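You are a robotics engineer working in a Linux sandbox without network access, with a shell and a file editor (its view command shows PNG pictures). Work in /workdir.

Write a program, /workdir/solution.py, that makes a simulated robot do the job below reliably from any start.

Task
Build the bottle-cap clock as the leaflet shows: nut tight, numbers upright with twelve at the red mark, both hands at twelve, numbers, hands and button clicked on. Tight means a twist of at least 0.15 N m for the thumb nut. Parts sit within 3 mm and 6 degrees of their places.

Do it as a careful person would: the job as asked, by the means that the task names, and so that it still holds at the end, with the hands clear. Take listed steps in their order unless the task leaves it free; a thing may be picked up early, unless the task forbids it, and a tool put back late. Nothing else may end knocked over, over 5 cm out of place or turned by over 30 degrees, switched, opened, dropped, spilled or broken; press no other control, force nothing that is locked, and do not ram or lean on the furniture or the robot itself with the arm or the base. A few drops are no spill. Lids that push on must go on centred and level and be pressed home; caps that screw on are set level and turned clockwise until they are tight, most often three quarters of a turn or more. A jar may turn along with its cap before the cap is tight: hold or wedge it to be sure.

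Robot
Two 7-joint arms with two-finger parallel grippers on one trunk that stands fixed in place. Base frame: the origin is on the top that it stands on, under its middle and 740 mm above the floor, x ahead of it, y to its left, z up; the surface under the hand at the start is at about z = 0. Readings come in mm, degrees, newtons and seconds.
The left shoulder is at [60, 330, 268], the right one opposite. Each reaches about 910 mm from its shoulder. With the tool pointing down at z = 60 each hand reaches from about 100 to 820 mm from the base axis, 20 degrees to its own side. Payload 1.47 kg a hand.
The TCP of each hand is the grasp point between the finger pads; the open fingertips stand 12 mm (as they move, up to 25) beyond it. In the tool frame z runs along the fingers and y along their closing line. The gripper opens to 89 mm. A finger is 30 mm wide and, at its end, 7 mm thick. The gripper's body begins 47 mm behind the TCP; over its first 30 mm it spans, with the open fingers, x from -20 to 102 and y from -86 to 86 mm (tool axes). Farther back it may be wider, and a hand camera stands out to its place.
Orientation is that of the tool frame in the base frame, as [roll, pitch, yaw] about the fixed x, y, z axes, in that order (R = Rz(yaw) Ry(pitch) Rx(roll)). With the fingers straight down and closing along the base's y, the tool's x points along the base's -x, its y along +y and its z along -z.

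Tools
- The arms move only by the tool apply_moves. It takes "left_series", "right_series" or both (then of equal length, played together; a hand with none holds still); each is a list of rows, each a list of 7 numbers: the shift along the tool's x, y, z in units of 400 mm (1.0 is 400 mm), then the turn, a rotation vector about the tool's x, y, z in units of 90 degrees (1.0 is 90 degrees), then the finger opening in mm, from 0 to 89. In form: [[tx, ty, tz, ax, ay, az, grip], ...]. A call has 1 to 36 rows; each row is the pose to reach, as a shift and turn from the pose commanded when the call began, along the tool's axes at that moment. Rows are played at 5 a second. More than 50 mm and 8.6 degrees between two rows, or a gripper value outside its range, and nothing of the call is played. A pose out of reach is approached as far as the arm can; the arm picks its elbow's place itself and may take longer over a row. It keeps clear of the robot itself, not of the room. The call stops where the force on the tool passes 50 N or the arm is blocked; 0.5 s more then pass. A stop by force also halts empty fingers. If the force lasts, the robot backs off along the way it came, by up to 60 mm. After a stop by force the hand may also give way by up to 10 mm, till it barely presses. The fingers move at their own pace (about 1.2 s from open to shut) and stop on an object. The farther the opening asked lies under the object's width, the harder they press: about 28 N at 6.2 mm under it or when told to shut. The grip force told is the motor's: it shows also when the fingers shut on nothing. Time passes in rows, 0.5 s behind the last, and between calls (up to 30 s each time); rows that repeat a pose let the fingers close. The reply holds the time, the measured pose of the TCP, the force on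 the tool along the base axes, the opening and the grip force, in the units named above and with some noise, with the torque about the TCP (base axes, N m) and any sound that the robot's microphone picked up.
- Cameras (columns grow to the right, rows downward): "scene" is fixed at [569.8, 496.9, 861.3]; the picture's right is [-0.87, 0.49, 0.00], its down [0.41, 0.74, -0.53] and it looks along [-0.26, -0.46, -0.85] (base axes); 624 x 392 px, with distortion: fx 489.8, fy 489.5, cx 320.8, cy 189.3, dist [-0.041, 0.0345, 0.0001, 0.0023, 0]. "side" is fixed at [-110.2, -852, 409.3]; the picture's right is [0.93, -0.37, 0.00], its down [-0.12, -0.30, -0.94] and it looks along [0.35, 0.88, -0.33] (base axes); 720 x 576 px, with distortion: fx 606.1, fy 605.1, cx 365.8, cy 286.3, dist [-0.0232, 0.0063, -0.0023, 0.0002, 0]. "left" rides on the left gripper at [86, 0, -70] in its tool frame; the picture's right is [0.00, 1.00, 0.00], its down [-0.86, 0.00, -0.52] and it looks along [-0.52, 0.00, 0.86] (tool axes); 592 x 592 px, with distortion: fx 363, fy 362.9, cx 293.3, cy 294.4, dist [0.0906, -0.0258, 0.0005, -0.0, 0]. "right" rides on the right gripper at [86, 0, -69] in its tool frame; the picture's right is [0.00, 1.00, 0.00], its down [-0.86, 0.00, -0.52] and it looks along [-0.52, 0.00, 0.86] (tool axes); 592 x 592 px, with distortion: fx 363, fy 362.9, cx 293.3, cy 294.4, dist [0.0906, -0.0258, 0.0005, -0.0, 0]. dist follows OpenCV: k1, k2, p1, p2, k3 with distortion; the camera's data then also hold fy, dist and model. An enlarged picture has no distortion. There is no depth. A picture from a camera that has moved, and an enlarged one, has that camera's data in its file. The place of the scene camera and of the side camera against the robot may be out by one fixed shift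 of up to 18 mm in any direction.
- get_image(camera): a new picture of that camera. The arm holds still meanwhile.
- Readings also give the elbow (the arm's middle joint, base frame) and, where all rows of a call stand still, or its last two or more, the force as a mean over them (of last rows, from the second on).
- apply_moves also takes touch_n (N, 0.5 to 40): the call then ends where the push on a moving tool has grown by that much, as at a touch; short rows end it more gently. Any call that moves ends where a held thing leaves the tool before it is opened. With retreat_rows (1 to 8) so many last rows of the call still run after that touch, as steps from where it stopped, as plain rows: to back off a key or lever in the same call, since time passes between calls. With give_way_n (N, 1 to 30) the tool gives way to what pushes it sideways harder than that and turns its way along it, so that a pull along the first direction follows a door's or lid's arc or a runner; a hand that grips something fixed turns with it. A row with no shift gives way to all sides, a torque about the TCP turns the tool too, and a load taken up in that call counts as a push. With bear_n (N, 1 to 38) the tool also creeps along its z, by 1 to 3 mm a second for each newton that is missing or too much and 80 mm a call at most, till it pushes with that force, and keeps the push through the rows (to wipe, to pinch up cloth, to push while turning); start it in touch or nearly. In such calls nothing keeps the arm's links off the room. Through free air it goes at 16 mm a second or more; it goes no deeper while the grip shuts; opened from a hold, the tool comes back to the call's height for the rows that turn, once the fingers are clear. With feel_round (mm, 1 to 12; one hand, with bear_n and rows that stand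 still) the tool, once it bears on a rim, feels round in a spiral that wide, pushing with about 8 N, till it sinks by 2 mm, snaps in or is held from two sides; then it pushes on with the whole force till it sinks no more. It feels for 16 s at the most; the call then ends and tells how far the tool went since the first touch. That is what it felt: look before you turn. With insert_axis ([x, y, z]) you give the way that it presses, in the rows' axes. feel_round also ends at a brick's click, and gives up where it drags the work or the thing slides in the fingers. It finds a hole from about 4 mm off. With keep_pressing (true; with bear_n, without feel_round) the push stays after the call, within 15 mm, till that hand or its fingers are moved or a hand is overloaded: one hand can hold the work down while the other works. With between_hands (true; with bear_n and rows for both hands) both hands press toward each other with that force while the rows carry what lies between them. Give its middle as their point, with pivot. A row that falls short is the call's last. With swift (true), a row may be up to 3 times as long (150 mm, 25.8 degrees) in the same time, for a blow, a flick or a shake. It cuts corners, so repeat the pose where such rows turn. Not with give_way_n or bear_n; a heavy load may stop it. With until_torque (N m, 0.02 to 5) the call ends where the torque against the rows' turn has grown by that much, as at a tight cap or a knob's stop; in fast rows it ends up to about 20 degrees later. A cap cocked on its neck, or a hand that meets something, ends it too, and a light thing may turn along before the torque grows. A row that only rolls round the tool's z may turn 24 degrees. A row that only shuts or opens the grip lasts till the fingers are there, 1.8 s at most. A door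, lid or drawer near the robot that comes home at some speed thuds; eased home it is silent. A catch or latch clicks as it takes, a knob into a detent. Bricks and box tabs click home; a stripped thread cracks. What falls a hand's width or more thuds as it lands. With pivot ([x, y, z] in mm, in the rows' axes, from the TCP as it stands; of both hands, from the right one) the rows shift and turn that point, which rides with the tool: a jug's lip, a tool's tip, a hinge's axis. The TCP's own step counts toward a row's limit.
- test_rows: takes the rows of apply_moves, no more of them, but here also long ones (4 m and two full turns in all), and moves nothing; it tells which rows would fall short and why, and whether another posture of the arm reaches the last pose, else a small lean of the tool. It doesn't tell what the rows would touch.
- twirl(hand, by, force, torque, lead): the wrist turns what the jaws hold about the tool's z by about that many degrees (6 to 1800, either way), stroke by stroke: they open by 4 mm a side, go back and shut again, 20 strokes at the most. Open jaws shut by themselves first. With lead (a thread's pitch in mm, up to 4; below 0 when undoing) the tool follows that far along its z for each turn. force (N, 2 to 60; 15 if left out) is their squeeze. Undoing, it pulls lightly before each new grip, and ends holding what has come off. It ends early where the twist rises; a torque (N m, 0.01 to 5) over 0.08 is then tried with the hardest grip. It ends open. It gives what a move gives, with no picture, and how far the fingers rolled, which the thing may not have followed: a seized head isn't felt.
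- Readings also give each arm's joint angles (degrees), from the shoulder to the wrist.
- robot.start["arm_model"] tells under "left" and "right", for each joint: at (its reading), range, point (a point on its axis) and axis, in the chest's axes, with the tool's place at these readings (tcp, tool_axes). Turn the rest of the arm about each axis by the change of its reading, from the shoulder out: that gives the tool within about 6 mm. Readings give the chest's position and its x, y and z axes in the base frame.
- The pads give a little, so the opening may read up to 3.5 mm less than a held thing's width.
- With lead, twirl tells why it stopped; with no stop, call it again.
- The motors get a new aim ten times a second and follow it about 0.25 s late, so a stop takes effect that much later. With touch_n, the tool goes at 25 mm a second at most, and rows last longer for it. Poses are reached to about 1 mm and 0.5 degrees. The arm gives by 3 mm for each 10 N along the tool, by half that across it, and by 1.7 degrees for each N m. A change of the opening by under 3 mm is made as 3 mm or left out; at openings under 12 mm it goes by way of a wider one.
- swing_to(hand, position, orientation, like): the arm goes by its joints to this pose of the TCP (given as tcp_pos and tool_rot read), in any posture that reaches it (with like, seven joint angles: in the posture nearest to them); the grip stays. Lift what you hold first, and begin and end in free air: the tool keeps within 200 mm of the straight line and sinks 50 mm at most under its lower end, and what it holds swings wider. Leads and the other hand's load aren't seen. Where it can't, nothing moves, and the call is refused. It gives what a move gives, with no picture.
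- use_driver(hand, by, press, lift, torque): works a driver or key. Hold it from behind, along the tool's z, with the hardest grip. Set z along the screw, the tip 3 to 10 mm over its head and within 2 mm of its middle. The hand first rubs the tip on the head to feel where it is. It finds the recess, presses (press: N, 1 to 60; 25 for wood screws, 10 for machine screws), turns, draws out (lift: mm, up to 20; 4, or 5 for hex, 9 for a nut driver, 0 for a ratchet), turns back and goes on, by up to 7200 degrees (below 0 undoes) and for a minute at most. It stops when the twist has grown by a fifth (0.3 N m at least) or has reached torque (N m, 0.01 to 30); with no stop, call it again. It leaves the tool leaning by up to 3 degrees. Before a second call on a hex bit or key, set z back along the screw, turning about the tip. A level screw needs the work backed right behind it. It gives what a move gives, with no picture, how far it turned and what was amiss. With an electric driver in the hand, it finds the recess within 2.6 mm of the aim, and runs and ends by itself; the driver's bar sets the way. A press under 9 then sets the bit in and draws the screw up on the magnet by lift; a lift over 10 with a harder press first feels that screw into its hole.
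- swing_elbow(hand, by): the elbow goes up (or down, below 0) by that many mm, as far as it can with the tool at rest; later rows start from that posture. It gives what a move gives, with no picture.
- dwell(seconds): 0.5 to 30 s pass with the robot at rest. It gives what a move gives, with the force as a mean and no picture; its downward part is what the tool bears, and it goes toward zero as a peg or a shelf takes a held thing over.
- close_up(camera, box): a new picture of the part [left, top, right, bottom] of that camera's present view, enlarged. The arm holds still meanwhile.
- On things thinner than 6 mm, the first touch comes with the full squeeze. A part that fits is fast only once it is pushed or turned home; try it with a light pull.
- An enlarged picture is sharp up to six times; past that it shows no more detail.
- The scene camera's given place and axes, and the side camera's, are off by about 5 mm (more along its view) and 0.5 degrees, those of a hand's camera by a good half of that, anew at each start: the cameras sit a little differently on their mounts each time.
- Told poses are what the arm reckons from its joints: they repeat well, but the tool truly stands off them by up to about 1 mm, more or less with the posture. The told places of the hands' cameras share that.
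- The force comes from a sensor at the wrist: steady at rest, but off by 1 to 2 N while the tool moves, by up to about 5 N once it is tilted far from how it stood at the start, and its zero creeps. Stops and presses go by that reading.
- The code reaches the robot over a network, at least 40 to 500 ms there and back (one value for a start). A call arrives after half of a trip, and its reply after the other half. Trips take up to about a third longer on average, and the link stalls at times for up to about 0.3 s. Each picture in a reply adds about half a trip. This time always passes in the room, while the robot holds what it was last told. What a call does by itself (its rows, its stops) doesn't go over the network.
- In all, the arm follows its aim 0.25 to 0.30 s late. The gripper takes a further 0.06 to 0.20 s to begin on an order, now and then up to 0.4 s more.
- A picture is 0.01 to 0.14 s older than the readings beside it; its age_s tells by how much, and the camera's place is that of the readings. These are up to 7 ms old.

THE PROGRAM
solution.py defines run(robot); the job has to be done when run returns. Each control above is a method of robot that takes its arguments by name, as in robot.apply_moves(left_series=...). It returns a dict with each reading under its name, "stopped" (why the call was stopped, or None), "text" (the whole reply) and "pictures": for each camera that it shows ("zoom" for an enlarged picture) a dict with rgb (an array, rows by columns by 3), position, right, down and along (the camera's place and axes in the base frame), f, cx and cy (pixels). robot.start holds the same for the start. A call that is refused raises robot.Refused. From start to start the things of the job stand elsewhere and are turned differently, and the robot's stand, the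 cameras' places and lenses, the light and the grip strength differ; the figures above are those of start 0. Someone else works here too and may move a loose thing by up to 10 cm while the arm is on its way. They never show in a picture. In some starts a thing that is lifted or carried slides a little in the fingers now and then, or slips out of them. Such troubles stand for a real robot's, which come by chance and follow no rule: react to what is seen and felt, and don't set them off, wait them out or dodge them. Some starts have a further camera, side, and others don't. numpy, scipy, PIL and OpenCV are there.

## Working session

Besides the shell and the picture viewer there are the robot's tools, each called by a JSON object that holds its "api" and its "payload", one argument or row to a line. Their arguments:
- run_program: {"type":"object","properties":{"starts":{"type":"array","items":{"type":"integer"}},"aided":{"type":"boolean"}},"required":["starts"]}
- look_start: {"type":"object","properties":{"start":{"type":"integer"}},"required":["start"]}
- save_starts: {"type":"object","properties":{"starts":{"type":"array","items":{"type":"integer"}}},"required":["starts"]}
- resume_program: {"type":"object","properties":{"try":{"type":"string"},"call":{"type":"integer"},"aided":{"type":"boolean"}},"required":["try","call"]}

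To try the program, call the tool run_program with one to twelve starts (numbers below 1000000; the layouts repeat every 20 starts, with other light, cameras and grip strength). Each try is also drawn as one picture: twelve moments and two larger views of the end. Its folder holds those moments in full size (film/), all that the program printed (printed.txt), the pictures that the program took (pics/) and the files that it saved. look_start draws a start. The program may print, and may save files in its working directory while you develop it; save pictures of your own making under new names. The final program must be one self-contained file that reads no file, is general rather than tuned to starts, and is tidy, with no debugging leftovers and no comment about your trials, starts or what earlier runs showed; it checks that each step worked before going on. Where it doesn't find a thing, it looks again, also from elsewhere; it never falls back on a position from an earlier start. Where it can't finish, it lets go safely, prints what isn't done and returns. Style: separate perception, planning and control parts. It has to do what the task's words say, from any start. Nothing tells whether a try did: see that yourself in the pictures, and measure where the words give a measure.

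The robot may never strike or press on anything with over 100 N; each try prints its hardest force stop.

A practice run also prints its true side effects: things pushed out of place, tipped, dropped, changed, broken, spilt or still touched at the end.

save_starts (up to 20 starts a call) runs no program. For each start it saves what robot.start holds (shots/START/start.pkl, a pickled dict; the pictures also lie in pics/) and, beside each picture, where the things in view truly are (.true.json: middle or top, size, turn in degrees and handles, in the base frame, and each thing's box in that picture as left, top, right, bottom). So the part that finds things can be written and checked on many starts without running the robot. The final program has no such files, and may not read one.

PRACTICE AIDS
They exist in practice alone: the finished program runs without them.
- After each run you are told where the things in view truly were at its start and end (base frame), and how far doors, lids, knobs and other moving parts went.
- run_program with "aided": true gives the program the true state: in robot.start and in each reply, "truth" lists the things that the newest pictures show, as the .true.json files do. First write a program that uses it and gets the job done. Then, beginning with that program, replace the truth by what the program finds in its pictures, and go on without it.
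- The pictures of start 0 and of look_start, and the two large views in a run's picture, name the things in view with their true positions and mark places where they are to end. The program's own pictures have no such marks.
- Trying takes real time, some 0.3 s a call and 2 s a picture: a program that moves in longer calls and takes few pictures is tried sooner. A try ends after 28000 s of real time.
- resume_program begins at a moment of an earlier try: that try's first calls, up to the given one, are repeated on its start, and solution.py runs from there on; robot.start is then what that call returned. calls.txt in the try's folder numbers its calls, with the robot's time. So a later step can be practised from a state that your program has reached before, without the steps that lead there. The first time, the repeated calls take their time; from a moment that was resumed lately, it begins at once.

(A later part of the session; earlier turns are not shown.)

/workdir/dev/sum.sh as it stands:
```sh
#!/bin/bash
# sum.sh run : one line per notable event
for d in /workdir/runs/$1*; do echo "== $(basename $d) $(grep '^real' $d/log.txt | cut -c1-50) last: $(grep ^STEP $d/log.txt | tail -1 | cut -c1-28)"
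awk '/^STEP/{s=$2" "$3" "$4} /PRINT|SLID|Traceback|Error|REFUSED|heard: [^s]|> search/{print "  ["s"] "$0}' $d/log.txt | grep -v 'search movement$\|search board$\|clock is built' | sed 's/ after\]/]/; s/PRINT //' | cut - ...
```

{"api": "run_program", "payload": {
  "starts": [40,43,46,47,57,48,52,49]
}}

```text
start 40: the program ran to its end; ended at 1603 s after 989 calls; force stops 0; side effects: none; picture: runs/025_start40/film.png
truly, at the start (base frame, mm): clock movement middle [99.0, 153.0, 29.0], turned -100.0 degrees; clock face board middle [394.0, 296.0, 42.0], turned -98.0 degrees; steel washer middle [445.0, -140.0, 21.0], turned -90.0 degrees; number cap middle [184.0, -187.0, 26.0], turned -58.0 degrees; number cap middle [202.0, -236.0, 26.0], turned -95.0 degrees; number cap middle [220.0, -285.0, 26.0], turned -65.0 degrees; number cap middle [239.0, -334.0, 26.0], turned -40.0 degrees; number cap middle [233.0, -169.0, 26.0], turned -80.0 degrees; number cap middle [251.0, -218.0, 26.0], turned -52.0 degrees; number cap middle [269.0, -267.0, 26.0], turned -102.0 degrees; number cap middle [287.0, -316.0, 26.0], turned -62.0 degrees; number cap middle [281.0, -151.0, 26.0], turned -85.0 degrees; number cap middle [300.0, -200.0, 26.0], turned -46.0 degrees; number cap middle [318.0, -249.0, 26.0], turned -76.0 degrees; number cap middle [336.0, -297.0, 26.0], turned -35.0 degrees; thumb nut middle [525.0, -51.0, 5.0], turned -140.0 degrees
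truly, at the end (base frame, mm): clock movement middle [357.0, 50.0, 41.0], turned -91.0 degrees; clock face board middle [344.0, 51.0, 35.0], turned -90.0 degrees; steel washer middle [345.0, 50.0, 34.0], turned -67.0 degrees; number cap middle [273.0, 91.0, 40.0], turned -90.0 degrees; number cap middle [386.0, -20.0, 40.0], turned -90.0 degrees; number cap middle [415.0, 92.0, 40.0], turned -90.0 degrees; number cap middle [304.0, -21.0, 40.0], turned -89.0 degrees; number cap middle [344.0, 133.0, 40.0], turned -90.0 degrees; number cap middle [426.0, 51.0, 40.0], turned -90.0 degrees; number cap middle [274.0, 9.0, 40.0], turned -90.0 degrees; number cap middle [416.0, 10.0, 40.0], turned -90.0 degrees; number cap middle [345.0, -31.0, 40.0], turned -90.0 degrees; number cap middle [385.0, 122.0, 40.0], turned -90.0 degrees; number cap middle [262.0, 50.0, 40.0], turned -89.0 degrees; number cap middle [303.0, 121.0, 40.0], turned -90.0 degrees; thumb nut middle [345.0, 50.0, 39.0], turned 160.0 degrees
Setback: the minute hand is 0.3 mm aside, 0.4 mm high and turned by -4 degrees.
Setback: the minute hand does not stay at twelve.
Setback: the minute hand does not stay at twelve.
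Setback: the minute hand does not stay at twelve.
Setback: the minute hand does not stay at twelve.
Setback: the minute hand does not stay at twelve.
Setback: the minute hand does not stay at twelve.
Setback: the minute hand does not stay at twelve.
Giving up: a step failed 8 times.
Not fitted: minute hand, button.

start 43: the program ran to its end; ended at 4943 s after 544 calls; force stops 0; side effects: none; picture: runs/025_start43/film.png
truly, at the start (base frame, mm): clock movement middle [117.0, 162.0, 29.0], turned 140.0 degrees; clock face board middle [390.0, 461.0, 42.0], turned -58.0 degrees; steel washer middle [386.0, -19.0, 21.0], turned -90.0 degrees; number cap middle [108.0, -52.0, 26.0], turned -51.0 degrees; number cap middle [131.0, -98.0, 26.0], turned -88.0 degrees; number cap middle [155.0, -144.0, 26.0], turned -58.0 degrees; number cap middle [179.0, -190.0, 26.0], turned -33.0 degrees; number cap middle [154.0, -28.0, 26.0], turned -73.0 degrees; number cap middle [178.0, -74.0, 26.0], turned -45.0 degrees; number cap middle [201.0, -120.0, 26.0], turned -95.0 degrees; number cap middle [225.0, -167.0, 26.0], turned -55.0 degrees; number cap middle [200.0, -4.0, 26.0], turned -78.0 degrees; number cap middle [224.0, -50.0, 26.0], turned -39.0 degrees; number cap middle [248.0, -97.0, 26.0], turned -69.0 degrees; number cap middle [271.0, -143.0, 26.0], turned -28.0 degrees; thumb nut middle [467.0, -65.0, 11.0], turned -84.0 degrees
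truly, at the end (base frame, mm): clock movement middle [358.0, 149.0, 41.0], turned -90.0 degrees; clock face board middle [345.0, 149.0, 35.0], turned -90.0 degrees; steel washer middle [346.0, 149.0, 34.0], turned -31.0 degrees; number cap middle [108.0, -52.0, 26.0], turned -51.0 degrees; number cap middle [131.0, -98.0, 26.0], turned -88.0 degrees; number cap middle [155.0, -144.0, 26.0], turned -58.0 degrees; number cap middle [179.0, -190.0, 26.0], turned -33.0 degrees; number cap middle [154.0, -28.0, 26.0], turned -73.0 degrees; number cap middle [178.0, -74.0, 26.0], turned -45.0 degrees; number cap middle [201.0, -120.0, 26.0], turned -95.0 degrees; number cap middle [225.0, -167.0, 26.0], turned -55.0 degrees; number cap middle [200.0, -4.0, 26.0], turned -78.0 degrees; number cap middle [224.0, -50.0, 26.0], turned -39.0 degrees; number cap middle [248.0, -97.0, 26.0], turned -69.0 degrees; number cap middle [271.0, -143.0, 26.0], turned -28.0 degrees; thumb nut middle [346.0, 149.0, 39.0], turned -170.0 degrees
Setback: the nut does not become tight.
Setback: the nut does not become tight.
Setback: the nut does not become tight.
Setback: the nut does not become tight.
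Setback: the nut does not become tight.
Setback: the nut does not become tight.
Setback: the nut does not become tight.
Setback: the nut does not become tight.
Giving up: a step failed 8 times.
Not fitted: nut, cap 12, cap 3, cap 6, cap 9, cap 1, cap 4, cap 7, cap 10, cap 2, cap 5, cap 8, cap 11, hour hand, minute hand, button.

start 46: the program ran to its end; ended at 213 s after 106 calls; force stops 0; side effects: none; picture: runs/025_start46/film.png
truly, at the start (base frame, mm): clock movement middle [206.0, 379.0, 29.0], turned -64.0 degrees; clock face board middle [438.0, 469.0, 42.0], turned -100.0 degrees; steel washer middle [435.0, 31.0, 21.0], turned -90.0 degrees; number cap middle [236.0, 8.0, 26.0], turned -115.0 degrees; number cap middle [205.0, -34.0, 26.0], turned -152.0 degrees; number cap middle [174.0, -75.0, 26.0], turned -122.0 degrees; number cap middle [143.0, -117.0, 26.0], turned -97.0 degrees; number cap middle [278.0, -23.0, 26.0], turned -137.0 degrees; number cap middle [247.0, -65.0, 26.0], turned -109.0 degrees; number cap middle [216.0, -107.0, 26.0], turned -159.0 degrees; number cap middle [185.0, -148.0, 26.0], turned -119.0 degrees; number cap middle [320.0, -54.0, 26.0], turned -142.0 degrees; number cap middle [289.0, -96.0, 26.0], turned -103.0 degrees; number cap middle [258.0, -138.0, 26.0], turned -133.0 degrees; number cap middle [226.0, -179.0, 26.0], turned -92.0 degrees; thumb nut middle [541.0, 68.0, 5.0], turned 162.0 degrees
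truly, at the end (base frame, mm): clock movement middle [206.0, 379.0, 29.0], turned -64.0 degrees; clock face board middle [438.0, 469.0, 42.0], turned -100.0 degrees; steel washer middle [435.0, 31.0, 21.0], turned -90.0 degrees; number cap middle [236.0, 8.0, 26.0], turned -115.0 degrees; number cap middle [205.0, -34.0, 26.0], turned -152.0 degrees; number cap middle [174.0, -75.0, 26.0], turned -122.0 degrees; number cap middle [143.0, -117.0, 26.0], turned -97.0 degrees; number cap middle [278.0, -23.0, 26.0], turned -137.0 degrees; number cap middle [247.0, -65.0, 26.0], turned -109.0 degrees; number cap middle [216.0, -107.0, 26.0], turned -159.0 degrees; number cap middle [185.0, -148.0, 26.0], turned -119.0 degrees; number cap middle [320.0, -54.0, 26.0], turned -142.0 degrees; number cap middle [289.0, -96.0, 26.0], turned -103.0 degrees; number cap middle [258.0, -138.0, 26.0], turned -133.0 degrees; number cap middle [226.0, -179.0, 26.0], turned -92.0 degrees; thumb nut middle [541.0, 68.0, 5.0], turned 162.0 degrees
Setback: no grasp of the movement is clear.
Setback: no grasp of the movement is clear.
Setback: no grasp of the movement is clear.
Setback: no grasp of the movement is clear.
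Setback: no grasp of the movement is clear.
Setback: no grasp of the movement is clear.
Setback: no grasp of the movement is clear.
Setback: no grasp of the movement is clear.
Giving up: a step failed 8 times.
Not fitted: movement, board, washer, nut, cap 12, cap 3, cap 6, cap 9, cap 1, cap 4, cap 7, cap 10, cap 2, cap 5, cap 8, cap 11, hour hand, minute hand, button.

start 47: the program ran to its end; ended at 1174 s after 675 calls; force stops 0; side effects: none; picture: runs/025_start47/film.png
truly, at the start (base frame, mm): clock movement middle [107.0, -107.0, 29.0], turned -5.0 degrees; clock face board middle [379.0, -72.0, 42.0], turned -94.0 degrees; steel washer middle [414.0, -515.0, 21.0], turned -91.0 degrees; number cap middle [201.0, -483.0, 26.0], turned -117.0 degrees; number cap middle [168.0, -523.0, 26.0], turned -154.0 degrees; number cap middle [136.0, -564.0, 26.0], turned -124.0 degrees; number cap middle [103.0, -605.0, 26.0], turned -99.0 degrees; number cap middle [241.0, -515.0, 26.0], turned -139.0 degrees; number cap middle [209.0, -556.0, 26.0], turned -111.0 degrees; number cap middle [176.0, -596.0, 26.0], turned -161.0 degrees; number cap middle [144.0, -637.0, 26.0], turned -121.0 degrees; number cap middle [282.0, -547.0, 26.0], turned -144.0 degrees; number cap middle [249.0, -588.0, 26.0], turned -105.0 degrees; number cap middle [217.0, -629.0, 26.0], turned -135.0 degrees; number cap middle [185.0, -669.0, 26.0], turned -94.0 degrees; thumb nut middle [466.0, -539.0, 15.0], turned -161.0 degrees
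truly, at the end (base frame, mm): clock movement middle [357.0, -300.0, 41.0], turned -91.0 degrees; clock face board middle [345.0, -300.0, 35.0], turned -90.0 degrees; steel washer middle [345.0, -301.0, 34.0], turned -50.0 degrees; number cap middle [274.0, -259.0, 40.0], turned -90.0 degrees; number cap middle [387.0, -371.0, 40.0], turned -90.0 degrees; number cap middle [416.0, -259.0, 40.0], turned -90.0 degrees; number cap middle [305.0, -371.0, 40.0], turned -90.0 degrees; number cap middle [345.0, -218.0, 40.0], turned -89.0 degrees; number cap middle [427.0, -299.0, 40.0], turned -90.0 degrees; number cap middle [275.0, -341.0, 40.0], turned -90.0 degrees; number cap middle [417.0, -341.0, 40.0], turned -90.0 degrees; number cap middle [346.0, -382.0, 40.0], turned -90.0 degrees; number cap middle [386.0, -229.0, 40.0], turned -90.0 degrees; number cap middle [263.0, -300.0, 40.0], turned -90.0 degrees; number cap middle [304.0, -229.0, 40.0], turned -90.0 degrees; thumb nut middle [345.0, -300.0, 39.0], turned -143.0 degrees
The clock is built.

start 57: the program ran to its end; ended at 766 s after 387 calls; force stops 0; side effects: none; picture: runs/025_start57/film.png
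truly, at the start (base frame, mm): clock movement middle [84.0, 169.0, 29.0], turned -20.0 degrees; clock face board middle [391.0, 311.0, 42.0], turned -83.0 degrees; steel washer middle [429.0, -113.0, 21.0], turned -96.0 degrees; number cap middle [154.0, -47.0, 26.0], turned -86.0 degrees; number cap middle [147.0, -98.0, 26.0], turned -123.0 degrees; number cap middle [140.0, -150.0, 26.0], turned -93.0 degrees; number cap middle [133.0, -201.0, 26.0], turned -68.0 degrees; number cap middle [206.0, -54.0, 26.0], turned -108.0 degrees; number cap middle [198.0, -106.0, 26.0], turned -80.0 degrees; number cap middle [191.0, -157.0, 26.0], turned -130.0 degrees; number cap middle [184.0, -209.0, 26.0], turned -90.0 degrees; number cap middle [257.0, -61.0, 26.0], turned -113.0 degrees; number cap middle [250.0, -113.0, 26.0], turned -74.0 degrees; number cap middle [243.0, -164.0, 26.0], turned -104.0 degrees; number cap middle [236.0, -216.0, 26.0], turned -63.0 degrees; thumb nut middle [495.0, -200.0, 11.0], turned -115.0 degrees
truly, at the end (base frame, mm): clock movement middle [357.0, 100.0, 41.0], turned -91.0 degrees; clock face board middle [344.0, 99.0, 35.0], turned -90.0 degrees; steel washer middle [345.0, 100.0, 34.0], turned -77.0 degrees; number cap middle [154.0, -47.0, 26.0], turned -86.0 degrees; number cap middle [147.0, -99.0, 26.0], turned -123.0 degrees; number cap middle [140.0, -150.0, 26.0], turned -93.0 degrees; number cap middle [133.0, -202.0, 26.0], turned -68.0 degrees; number cap middle [206.0, -54.0, 26.0], turned -108.0 degrees; number cap middle [426.0, 99.0, 40.0], turned -91.0 degrees; number cap middle [191.0, -157.0, 26.0], turned -130.0 degrees; number cap middle [184.0, -209.0, 26.0], turned -90.0 degrees; number cap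 middle [349.0, -151.0, 3.0], turned -107.0 degrees; number cap middle [250.0, -113.0, 26.0], turned -74.0 degrees; number cap middle [243.0, -164.0, 26.0], turned -104.0 degrees; number cap middle [236.0, -216.0, 26.0], turned -63.0 degrees; thumb nut middle [345.0, 100.0, 39.0], turned 10.0 degrees
Setback: the cap 3 does not sit in the fingers as it was taken.
Setback: no grasp of the cap 3 is clear.
Setback: no grasp of the cap 3 is clear.
Setback: no grasp of the cap 3 is clear.
Setback: no grasp of the cap 3 is clear.
Setback: no grasp of the cap 3 is clear.
Setback: no grasp of the cap 3 is clear.
Setback: no grasp of the cap 3 is clear.
Giving up: a step failed 8 times.
Not fitted: cap 3, cap 6, cap 9, cap 1, cap 4, cap 7, cap 10, cap 2, cap 5, cap 8, cap 11, hour hand, minute hand, button.

start 48: the program ran to its end; ended at 1516 s after 800 calls; force stops 0; side effects: none; picture: runs/025_start48/film.png
truly, at the start (base frame, mm): clock movement middle [185.0, 411.0, 29.0], turned 19.0 degrees; clock face board middle [450.0, 442.0, 42.0], turned -93.0 degrees; steel washer middle [455.0, -79.0, 21.0], turned -86.0 degrees; number cap middle [159.0, -81.0, 26.0], turned -79.0 degrees; number cap middle [158.0, -133.0, 26.0], turned -116.0 degrees; number cap middle [158.0, -185.0, 26.0], turned -86.0 degrees; number cap middle [157.0, -237.0, 26.0], turned -61.0 degrees; number cap middle [211.0, -82.0, 26.0], turned -101.0 degrees; number cap middle [210.0, -134.0, 26.0], turned -73.0 degrees; number cap middle [210.0, -186.0, 26.0], turned -123.0 degrees; number cap middle [209.0, -238.0, 26.0], turned -83.0 degrees; number cap middle [263.0, -82.0, 26.0], turned -106.0 degrees; number cap middle [262.0, -134.0, 26.0], turned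 -67.0 degrees; number cap middle [262.0, -186.0, 26.0], turned -97.0 degrees; number cap middle [261.0, -238.0, 26.0], turned -56.0 degrees; thumb nut middle [456.0, -133.0, 15.0], turned -167.0 degrees
truly, at the end (base frame, mm): clock movement middle [357.0, 100.0, 41.0], turned -90.0 degrees; clock face board middle [345.0, 100.0, 35.0], turned -90.0 degrees; steel washer middle [345.0, 100.0, 34.0], turned -69.0 degrees; number cap middle [273.0, 140.0, 40.0], turned -90.0 degrees; number cap middle [386.0, 29.0, 40.0], turned -90.0 degrees; number cap middle [415.0, 141.0, 40.0], turned -90.0 degrees; number cap middle [304.0, 28.0, 40.0], turned -90.0 degrees; number cap middle [344.0, 182.0, 40.0], turned -90.0 degrees; number cap middle [427.0, 100.0, 40.0], turned -90.0 degrees; number cap middle [274.0, 58.0, 40.0], turned -90.0 degrees; number cap middle [416.0, 59.0, 40.0], turned -90.0 degrees; number cap middle [345.0, 18.0, 40.0], turned -90.0 degrees; number cap middle [385.0, 171.0, 40.0], turned -90.0 degrees; number cap middle [263.0, 99.0, 40.0], turned -90.0 degrees; number cap middle [303.0, 170.0, 40.0], turned -90.0 degrees; thumb nut middle [345.0, 100.0, 39.0], turned -109.0 degrees
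Setback: the nut is no longer where it was.
Setback: the cap 10 catches above its seat.
The clock is built.

start 52: the program ran to its end; ended at 1189 s after 710 calls; force stops 0; side effects: none; picture: runs/025_start52/film.png
truly, at the start (base frame, mm): clock movement middle [161.0, 214.0, 29.0], turned -128.0 degrees; clock face board middle [422.0, 209.0, 42.0], turned -95.0 degrees; steel washer middle [454.0, -190.0, 21.0], turned -84.0 degrees; number cap middle [186.0, -156.0, 26.0], turned -81.0 degrees; number cap middle [183.0, -208.0, 26.0], turned -118.0 degrees; number cap middle [180.0, -260.0, 26.0], turned -88.0 degrees; number cap middle [177.0, -312.0, 26.0], turned -63.0 degrees; number cap middle [238.0, -159.0, 26.0], turned -103.0 degrees; number cap middle [235.0, -211.0, 26.0], turned -75.0 degrees; number cap middle [232.0, -263.0, 26.0], turned -125.0 degrees; number cap middle [229.0, -315.0, 26.0], turned -85.0 degrees; number cap middle [290.0, -162.0, 26.0], turned -108.0 degrees; number cap middle [287.0, -214.0, 26.0], turned -69.0 degrees; number cap middle [284.0, -266.0, 26.0], turned -99.0 degrees; number cap middle [281.0, -318.0, 26.0], turned -58.0 degrees; thumb nut middle [522.0, -243.0, 15.0], turned -103.0 degrees
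truly, at the end (base frame, mm): clock movement middle [357.0, 0.0, 41.0], turned -90.0 degrees; clock face board middle [345.0, 0.0, 35.0], turned -90.0 degrees; steel washer middle [345.0, 0.0, 34.0], turned -60.0 degrees; number cap middle [274.0, 41.0, 40.0], turned -90.0 degrees; number cap middle [386.0, -71.0, 40.0], turned -90.0 degrees; number cap middle [416.0, 42.0, 40.0], turned -90.0 degrees; number cap middle [304.0, -71.0, 40.0], turned -90.0 degrees; number cap middle [344.0, 82.0, 40.0], turned -90.0 degrees; number cap middle [427.0, 1.0, 40.0], turned -90.0 degrees; number cap middle [274.0, -41.0, 40.0], turned -90.0 degrees; number cap middle [416.0, -40.0, 40.0], turned -90.0 degrees; number cap middle [345.0, -82.0, 40.0], turned -90.0 degrees; number cap middle [385.0, 71.0, 40.0], turned -90.0 degrees; number cap middle [263.0, 0.0, 40.0], turned -90.0 degrees; number cap middle [303.0, 71.0, 40.0], turned -90.0 degrees; thumb nut middle [345.0, 0.0, 39.0], turned -53.0 degrees
The cap 3 does not show clearly in the last view.
The clock is built.

start 49: the program ran to its end; ended at 1564 s after 785 calls; force stops 0; side effects: none; picture: runs/025_start49/film.png
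truly, at the start (base frame, mm): clock movement middle [215.0, 521.0, 29.0], turned 102.0 degrees; clock face board middle [426.0, 433.0, 42.0], turned -75.0 degrees; steel washer middle [390.0, -43.0, 21.0], turned -76.0 degrees; number cap middle [104.0, -4.0, 26.0], turned -47.0 degrees; number cap middle [130.0, -49.0, 26.0], turned -84.0 degrees; number cap middle [157.0, -94.0, 26.0], turned -54.0 degrees; number cap middle [184.0, -138.0, 26.0], turned -29.0 degrees; number cap middle [148.0, 22.0, 26.0], turned -69.0 degrees; number cap middle [175.0, -22.0, 26.0], turned -41.0 degrees; number cap middle [202.0, -67.0, 26.0], turned -91.0 degrees; number cap middle [228.0, -112.0, 26.0], turned -51.0 degrees; number cap middle [193.0, 49.0, 26.0], turned -74.0 degrees; number cap middle [220.0, 4.0, 26.0], turned -35.0 degrees; number cap middle [246.0, -40.0, 26.0], turned -65.0 degrees; number cap middle [273.0, -85.0, 26.0], turned -24.0 degrees; thumb nut middle [532.0, 87.0, 5.0], turned 167.0 degrees
truly, at the end (base frame, mm): clock movement middle [357.0, 199.0, 41.0], turned -90.0 degrees; clock face board middle [344.0, 200.0, 35.0], turned -90.0 degrees; steel washer middle [345.0, 199.0, 34.0], turned -63.0 degrees; number cap middle [273.0, 241.0, 40.0], turned -90.0 degrees; number cap middle [386.0, 129.0, 40.0], turned -90.0 degrees; number cap middle [415.0, 242.0, 40.0], turned -90.0 degrees; number cap middle [304.0, 129.0, 40.0], turned -90.0 degrees; number cap middle [344.0, 282.0, 40.0], turned -90.0 degrees; number cap middle [426.0, 201.0, 40.0], turned -90.0 degrees; number cap middle [273.0, 159.0, 40.0], turned -90.0 degrees; number cap middle [416.0, 160.0, 40.0], turned -90.0 degrees; number cap middle [345.0, 118.0, 40.0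], turned -90.0 degrees; number cap middle [385.0, 271.0, 40.0], turned -90.0 degrees; number cap middle [262.0, 200.0, 40.0], turned -90.0 degrees; number cap middle [303.0, 271.0, 40.0], turned -90.0 degrees; thumb nut middle [345.0, 199.0, 39.0], turned -145.0 degrees
Setback: the cap 7 is no longer where it was.
Setback: no grasp of the button is clear.
Setback: no grasp of the button is clear.
Setback: no grasp of the button is clear.
Setback: no grasp of the button is clear.
Setback: no grasp of the button is clear.
Setback: no grasp of the button is clear.
Setback: no grasp of the button is clear.
Setback: no grasp of the button is clear.
Giving up: a step failed 8 times.
Not fitted: button.
```

```bash
cd /workdir; dev/sum.sh 025 2>&1 | head -200
```

```text
== 025_start40 real 1061.12 calls 989 views 188 last: STEP 19 minute hand after ca
  [19 minute hand] Setback: the minute hand is 0.3 mm aside, 0.4 mm high and turned by -4 degrees.
  [19 minute hand] Setback: the minute hand does not stay at twelve.
  [19 minute hand] Giving up: a step failed 8 times.
  [19 minute hand] Not fitted: minute hand, button.
== 025_start43 real 3747.97 calls 544 views 135 last: STEP 5 nut after call 214 re
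  [5 nut]   SLID nut v 65 [508.81, -18.26, 28.81, -95.97, 40.69] tool d [-0.3, 2.49, -0.01, 14.61, 5.52, 10.59] shown 0.96
  [5 nut] Setback: the nut does not become tight.
  [5 nut] Giving up: a step failed 8 times.
  [5 nut] Not fitted: nut, cap 12, cap 3, cap 6, cap 9, cap 1, cap 4, cap 7, cap 10, cap 2, cap 5, cap 8, cap 11, hour hand, minute hand, button.
== 025_start46 real 167.18 calls 106 views 19 last: STEP 1 movement after call 1
  [1 movement] Setback: no grasp of the movement is clear.
  [1 movement] Giving up: a step failed 8 times.
  [1 movement] Not fitted: movement, board, washer, nut, cap 12, cap 3, cap 6, cap 9, cap 1, cap 4, cap 7, cap 10, cap 2, cap 5, cap 8, cap 11, hour hand, minute hand, bu
== 025_start47 real 802.17 calls 675 views 155 last: STEP 21 new after call 667 r
  [18 hour hand]  > search hour hand
== 025_start48 real 1001.09 calls 800 views 180 last: STEP 21 new after call 792 r
  [5 nut] Setback: the nut is no longer where it was.
  [5 nut]  > search nut [455.01, -133.33, 10.5]
  [13 cap 10]   SLID cap 10 v 110 [384.34, 172.1, 51.63, -3.41, 8.41] tool d [-1.56, 0.62, -1.49, -8.52, -1.05, 3.66] shown 1.0
  [13 cap 10] Setback: the cap 10 catches above its seat.
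  [13 cap 10]  > search cap 10 [262.24, -134.1, 26.42]
  [18 hour hand]  > search hour hand
== 025_start49 real 1013.27 calls 785 views 171 last: STEP 20 button after call 75
  [12 cap 7] Setback: the cap 7 is no longer where it was.
  [12 cap 7]  > search cap 7 [228.11, -112.88, 23.0]
  [20 button] Setback: no grasp of the button is clear.
  [20 button] Giving up: a step failed 8 times.
  [20 button] Not fitted: button.
== 025_start52 real 830.75 calls 710 views 157 last: STEP 21 new after call 702 r
  [5 nut]   SLID nut v 58 [345.72, 1.63, 76.33, 65.59, 0.62] tool d [1.6, -0.75, 0.17, -0.09, -0.3, -6.26] shown 0.87
  [21 new] The cap 3 does not show clearly in the last view.
== 025_start57 real 548.2 calls 387 views 92 last: STEP 7 cap 3 after call 301 
  [5 nut]   SLID nut v 66 [329.61, -159.94, 20.43, 128.27, 1.95] tool d [-0.01, 1.4, -0.58, -3.7, 1.83, 8.06] shown 0.94
  [7 cap 3] Setback: the cap 3 does not sit in the fingers as it was taken.
  [7 cap 3]  > search cap 3 [256.97, -59.67, 26.31]
  [7 cap 3]   SLID cap 3 v 89 [329.78, -119.27, 35.01, -117.98, 96.29] tool d [-3.5, -0.48, 3.76, 1.0, -3.87, -0.75] shown 0.76
  [7 cap 3] Setback: no grasp of the cap 3 is clear.
  [7 cap 3] Giving up: a step failed 8 times.
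  [7 cap 3] Not fitted: cap 3, cap 6, cap 9, cap 1, cap 4, cap 7, cap 10, cap 2, cap 5, cap 8, cap 11, hour hand, minute hand, button.
```

```bash
cd /workdir; wc -l src/*; cat dev/sum.sh dev/show.sh dev/res.sh dev/build.sh dev/log.py
```

```text
   233 src/p0_geometry.py
   252 src/p1_kit.py
   247 src/p2_vision.py
   277 src/p3_finding.py
   422 src/p4_planning.py
   193 src/p5_control.py
   299 src/p6_looking.py
   194 src/p7_handling.py
   216 src/p8_job.py
  2333 total
#!/bin/bash
# sum.sh run : one line per notable event
for d in /workdir/runs/$1*; do echo "== $(basename $d) $(grep '^real' $d/log.txt | cut -c1-50) last: $(grep ^STEP $d/log.txt | tail -1 | cut -c1-28)"
awk '/^STEP/{s=$2" "$3" "$4} /PRINT|SLID|Traceback|Error|REFUSED|heard: [^s]|> search/{print "  ["s"] "$0}' $d/log.txt | grep -v 'search movement$\|search board$\|clock is built' | sed 's/ after\]/]/; s/PRINT //' | cut -c1-${W:-170} | uniq | head -${N:-14}; done
#!/bin/bash
# show.sh run [from-step [to-step]] : log without motion lines (unless they have extras)
f=$(ls -d /workdir/runs/$1*)/log.txt
awk -v a=${2:-0} -v b=${3:-99} '/^STEP/{s=$2} s>=a&&s<=b' $f | grep -v '^    view' | grep -vP '^    [lr] #.*\]$' | cut -c1-${W:-230}
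#!/bin/bash
# res.sh run step [stop] : prepare a resume; prints the try and call
d=$(ls -d /workdir/runs/$1*); s=$(printf %02d $2)
echo "{\"resume\":\"$d/state$s.pkl\",\"stop\":${3:-99}}" > /workdir/dev/opt.json
/workdir/dev/build.sh dev/log.py; basename $d; grep "^STEP $2 " $d/log.txt
#!/bin/bash
# build.sh [dev files...]  -> solution.py
cd /workdir; cat src/p*.py "$@" > solution.py; python3 -m py_compile solution.py && wc -l solution.py


# ---- development logging (not part of the final program) ----
import pickle as _pk, time as _tm, traceback as _tb, os as _os, json as _js, builtins as _bi
_LOG=open('log.txt','a'); _N=[0]; _T0=_tm.time(); _CALLS=[0]; _LASTV=[None]
def L(*a):
    _bi.print(*[np.round(x,2).tolist() if isinstance(x,np.ndarray) else (round(float(x),2) if isinstance(x,(float,np.floating)) else x) for x in a],file=_LOG,flush=True)
def print(*a): L('PRINT',*a); _bi.print(*a)
def P6(p): return None if p is None else np.r_[place_of(p),yaw_of(p),tilt_of(p)]
def _wrap(owner,name):
    def deco(f):
        old=owner[name] if isinstance(owner,dict) else getattr(owner,name)
        def new(*a,**k): return f(old,*a,**k)
        if isinstance(owner,dict): owner[name]=new
        else: setattr(owner,name,new)
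    return deco
_G=globals()
@_wrap(Arm,'note')
def _(old,self,reply):
    old(self,reply)
    extra=[l for l in reply['text'].split('\n') if not l.startswith(('left_','right_','chest','time_s')) and 'joints allow' not in l and l.strip() and not l.startswith('truth')]
    if reply is not self.robot.start: L('   ',self.side[0],'#%d'%_CALLS[0],reply['time_s'],np.r_[place_of(self.tool),yaw_of(self.tool),180-tilt_of(self.tool)].round(1),'w',self.width,'F',self.force,*[e.replace('; the commanded pose now lies on the row\'s line, as far along as the tool got','').replace('the force on the tool changed by as much as was asked','TOUCH')[:330] for e in extra])
@_wrap(Arm,'look')
def _(old,self,point=None,size=None):
    v=old(self,point,size); _N[0]+=1; v.n=_N[0]
    _pk.dump(dict(rgb=v.rgb.astype(np.uint8),f=v.focal,cx=v.centre[0],cy=v.centre[1],position=v.told[:3,3],right=v.told[:3,0],down=v.told[:3,1],along=v.told[:3,2],tcp=place_of(v.tool),R=v.tool[:3,:3],w=self.width,offset=self.lens.offset,cast=self.lens.cast,side=self.side),open(f'v{v.n:03d}.pkl','wb'))
    L('    view',v.n,self.side[0],'#%d'%_CALLS[0]); _LASTV[0]=v
    return v
@_wrap(Arm,'rehearse')
def _(old,self,poses):
    r=old(self,poses)
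    if 'fall short' in r: L('    cannot play',P6(poses[-1]),re.sub(r'row [0-9, ]+ \(|; it does with.*','',r.replace('\n',' '))[:200])
    return r
@_wrap(_G,'pose_in_fingers')
def _(old,view,part,guess,middle):
    _QUIET[0]=1
    try: pose,shown=old(view,part,guess,middle)
    finally: _QUIET[0]=0
    d=six_of(inverse(view.tool)@pose@inverse(guess)@view.tool); m=carry(inverse(view.tool),middle)
    L('  held' if length(d[3:])<3.5 else '  SLID',part.name,'v',view.n,P6(pose),'tool d',np.r_[carry(motion(d),m)-m,d[3:]],'shown',shown)
    SHOW(view,[(part.shape,pose)]+([(part.label,pose)] if part.label else []))
    return pose,shown
def SHOW(v,items,tag=''):
    im=np.clip(v.rgb[:,:,::-1]*1.2,0,255).astype(np.uint8).copy()
    for shape,pose in items:
        for q in edges_in_sight(v,shape,pose,(),False)[1]: cv2.circle(im,(int(q[0]*16),int(q[1]*16)),14,(255,0,255),-1,cv2.LINE_AA,4)
    cv2.imwrite(f'o{getattr(v,"n",0):03d}{tag}.jpg',im)
_QUIET=[0]
@_wrap(_G,'refine')
def _(old,views,part,guess,spread,reach,others=()):
    pose,shown=old(views,part,guess,spread,reach,others)
    if not _QUIET[0]:
        L('  refine',part.name,'v',[getattr(v,'n',0) for v in views],P6(pose),'d',six_of(inverse(guess)@pose),'shown',shown)
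        if len(views)==1: SHOW(views[0],[(part.shape,pose)]+([(part.label,pose)] if part.label else []))
    return pose,shown
@_wrap(_G,'pose_from_blobs')
def _(old,blobs,part,others):
    _QUIET[0]=1; t=_tm.process_time()
    try: pose=old(blobs,part,others)
    finally: _QUIET[0]=0
    L('  blobs',part.name,[b.view.n for b in blobs],P6(pose),'cpu',_tm.process_time()-t)
    for b in blobs: SHOW(b.view,[(part.shape,pose)] if pose is not None else [])
    return pose
@_wrap(_G,'agreement')
def _(old,views,shape,pose,paint=None,others=()):
    r=old(views,shape,pose,paint,others)
    name={id(CRADLE.shape):'cradle',id(DIAL.shape):'dial',id(SHAFT):'shaft'}.get(id(shape))
    if name:
        L('  agree',name,[getattr(v,'n',0) for v in views],P6(pose),r)
        for v in views: SHOW(v,[(shape,pose)])
    return r
@_wrap(_G,'calibrate')
def _(old,views,*a):
    r=old(views,*a); L('  lens',six_of(views[0].lens.offset),views[0].lens.cast); return r
@_wrap(_G,'find_large')
def _(old,views,thing,*a):
    r=old(views,thing,*a); L('  large',thing.name,P6(r)); return r
@_wrap(_G,'read_tray')
def _(old,view,tray,caps):
    r=old(view,tray,caps); L('  tray',P6(tray),{c.number:P6(p).round().tolist()[:4] for c,p in r.items()}); SHOW(view,[(TRAY.shape,tray)]+[(c.label,p) for c,p in r.items()]); return r
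@_wrap(Handler,'plan')
def _(old,self,part,*a):
    t=_tm.process_time(); r=old(self,part,*a); s=self.bench.poses[part]
    tl=lambda p: np.r_[place_of(p),yaw_of(p),180-tilt_of(p)].round(1)
    L('  plan',part.name,*(('L' if r.chain.foot[1]>0 else 'R','grasp',tl(s@r.grasp),'to',tl(r.target@r.grasp),'part',P6(r.target),'room',r.room,'hold',place_of(inverse(r.grasp))) if r else ('NONE',)),'cpu',_tm.process_time()-t); return r
@_wrap(Builder,'offset')
def _(old,self,part):
    r=old(self,part)
    if r[0]<20: L('  offset',part.name,np.array(r))
    return r
for _n in ('take','insert','tighten','aim','press_home','confirm','let_go','search','locate','set_down','check_load','measure_shaft','look_over'):
    if hasattr(Builder,_n):
        @_wrap(Builder,_n)
        def _(old,self,*a,_n=_n):
            L(' >',_n,*[x.name if isinstance(x,Thing) else x for x in a if isinstance(x,Thing) or (isinstance(x,np.ndarray) and x.ndim==1)]); return old(self,*a)
class _Proxy:
    def __init__(s,robot): s._r=robot; s.start=robot.start; s.Refused=robot.Refused
    def __getattr__(s,name):
        f=getattr(s._r,name)
        def call(**k):
            _CALLS[0]+=1
            try: s.last=f(**k)
            except s.Refused as e: L('    REFUSED',name,str(e)[:300]); raise
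            return s.last
        return call
def _kit(): return {t.name:t for t in (CRADLE,STRIP,TRAY,*LEAFLET)}
class _Pk(_pk.Pickler):
    def persistent_id(s,o):
        if isinstance(o,Thing): return o.name
        if isinstance(o,_Proxy): return '@robot'
def _save(b,i):
    for v in b.overviews: v._paints={}
    _Pk(open(f'state{i:02d}.pkl','wb')).dump(dict(b=b.__dict__,i=i,calls=_CALLS[0]))
def _load(path,robot):
    class U(_pk.Unpickler):
        def persistent_load(s,k): return robot if k=='@robot' else _kit()[k]
        def find_class(s,m,n): return _G[n] if n in _G and isinstance(_G[n],type) and not m.startswith(('numpy','scipy')) else super().find_class(m,n)
    return U(open(path,'rb')).load()
class _Pk2(_Pk):
    def reducer_override(s,o):
        if isinstance(o,type) and _G.get(o.__name__) is o and o.__module__==Arm.__module__: return (_bi.eval,('__KIT__["%s"]'%o.__name__,))
        return NotImplemented
_bi.__KIT__=_G; _Pk=_Pk2
_STATE=[None]; _OPT=_js.load(open('/workdir/dev/opt.json')) if _os.path.exists('/workdir/dev/opt.json') else {}
@_wrap(Builder,'__init__')
def _(old,self,robot):
    if 'left' in robot.start.get('pictures',{}): return old(self,robot)
    st=_STATE[0]=_load(_OPT['resume'],robot); self.__dict__.update(st['b']); _CALLS[0]=st['calls']
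    for k,v in _OPT.get('attrs',{}).items(): self.__dict__.setdefault(k,eval(v))
@_wrap(Builder,'steps')
def _(old,self):
    for i,step in enumerate(old(self)):
        if _STATE[0] and i<_STATE[0]['i']: continue
        if i>=_OPT.get('stop',99): return
        L('STEP',i,getattr(step,'__name__',None) or step.args[0].name,'after call',_CALLS[0],'real',round(_tm.time()-_T0))
        try: _save(self,i)
        except Exception: L(_tb.format_exc())
        yield step
@_wrap(_G,'run')
def _(old,robot):
    try: old(_Proxy(robot))
    except Exception: L(_tb.format_exc()); _bi.print(_tb.format_exc()[-600:])
    L('real',_tm.time()-_T0,'calls',_CALLS[0],'views',_N[0])
```

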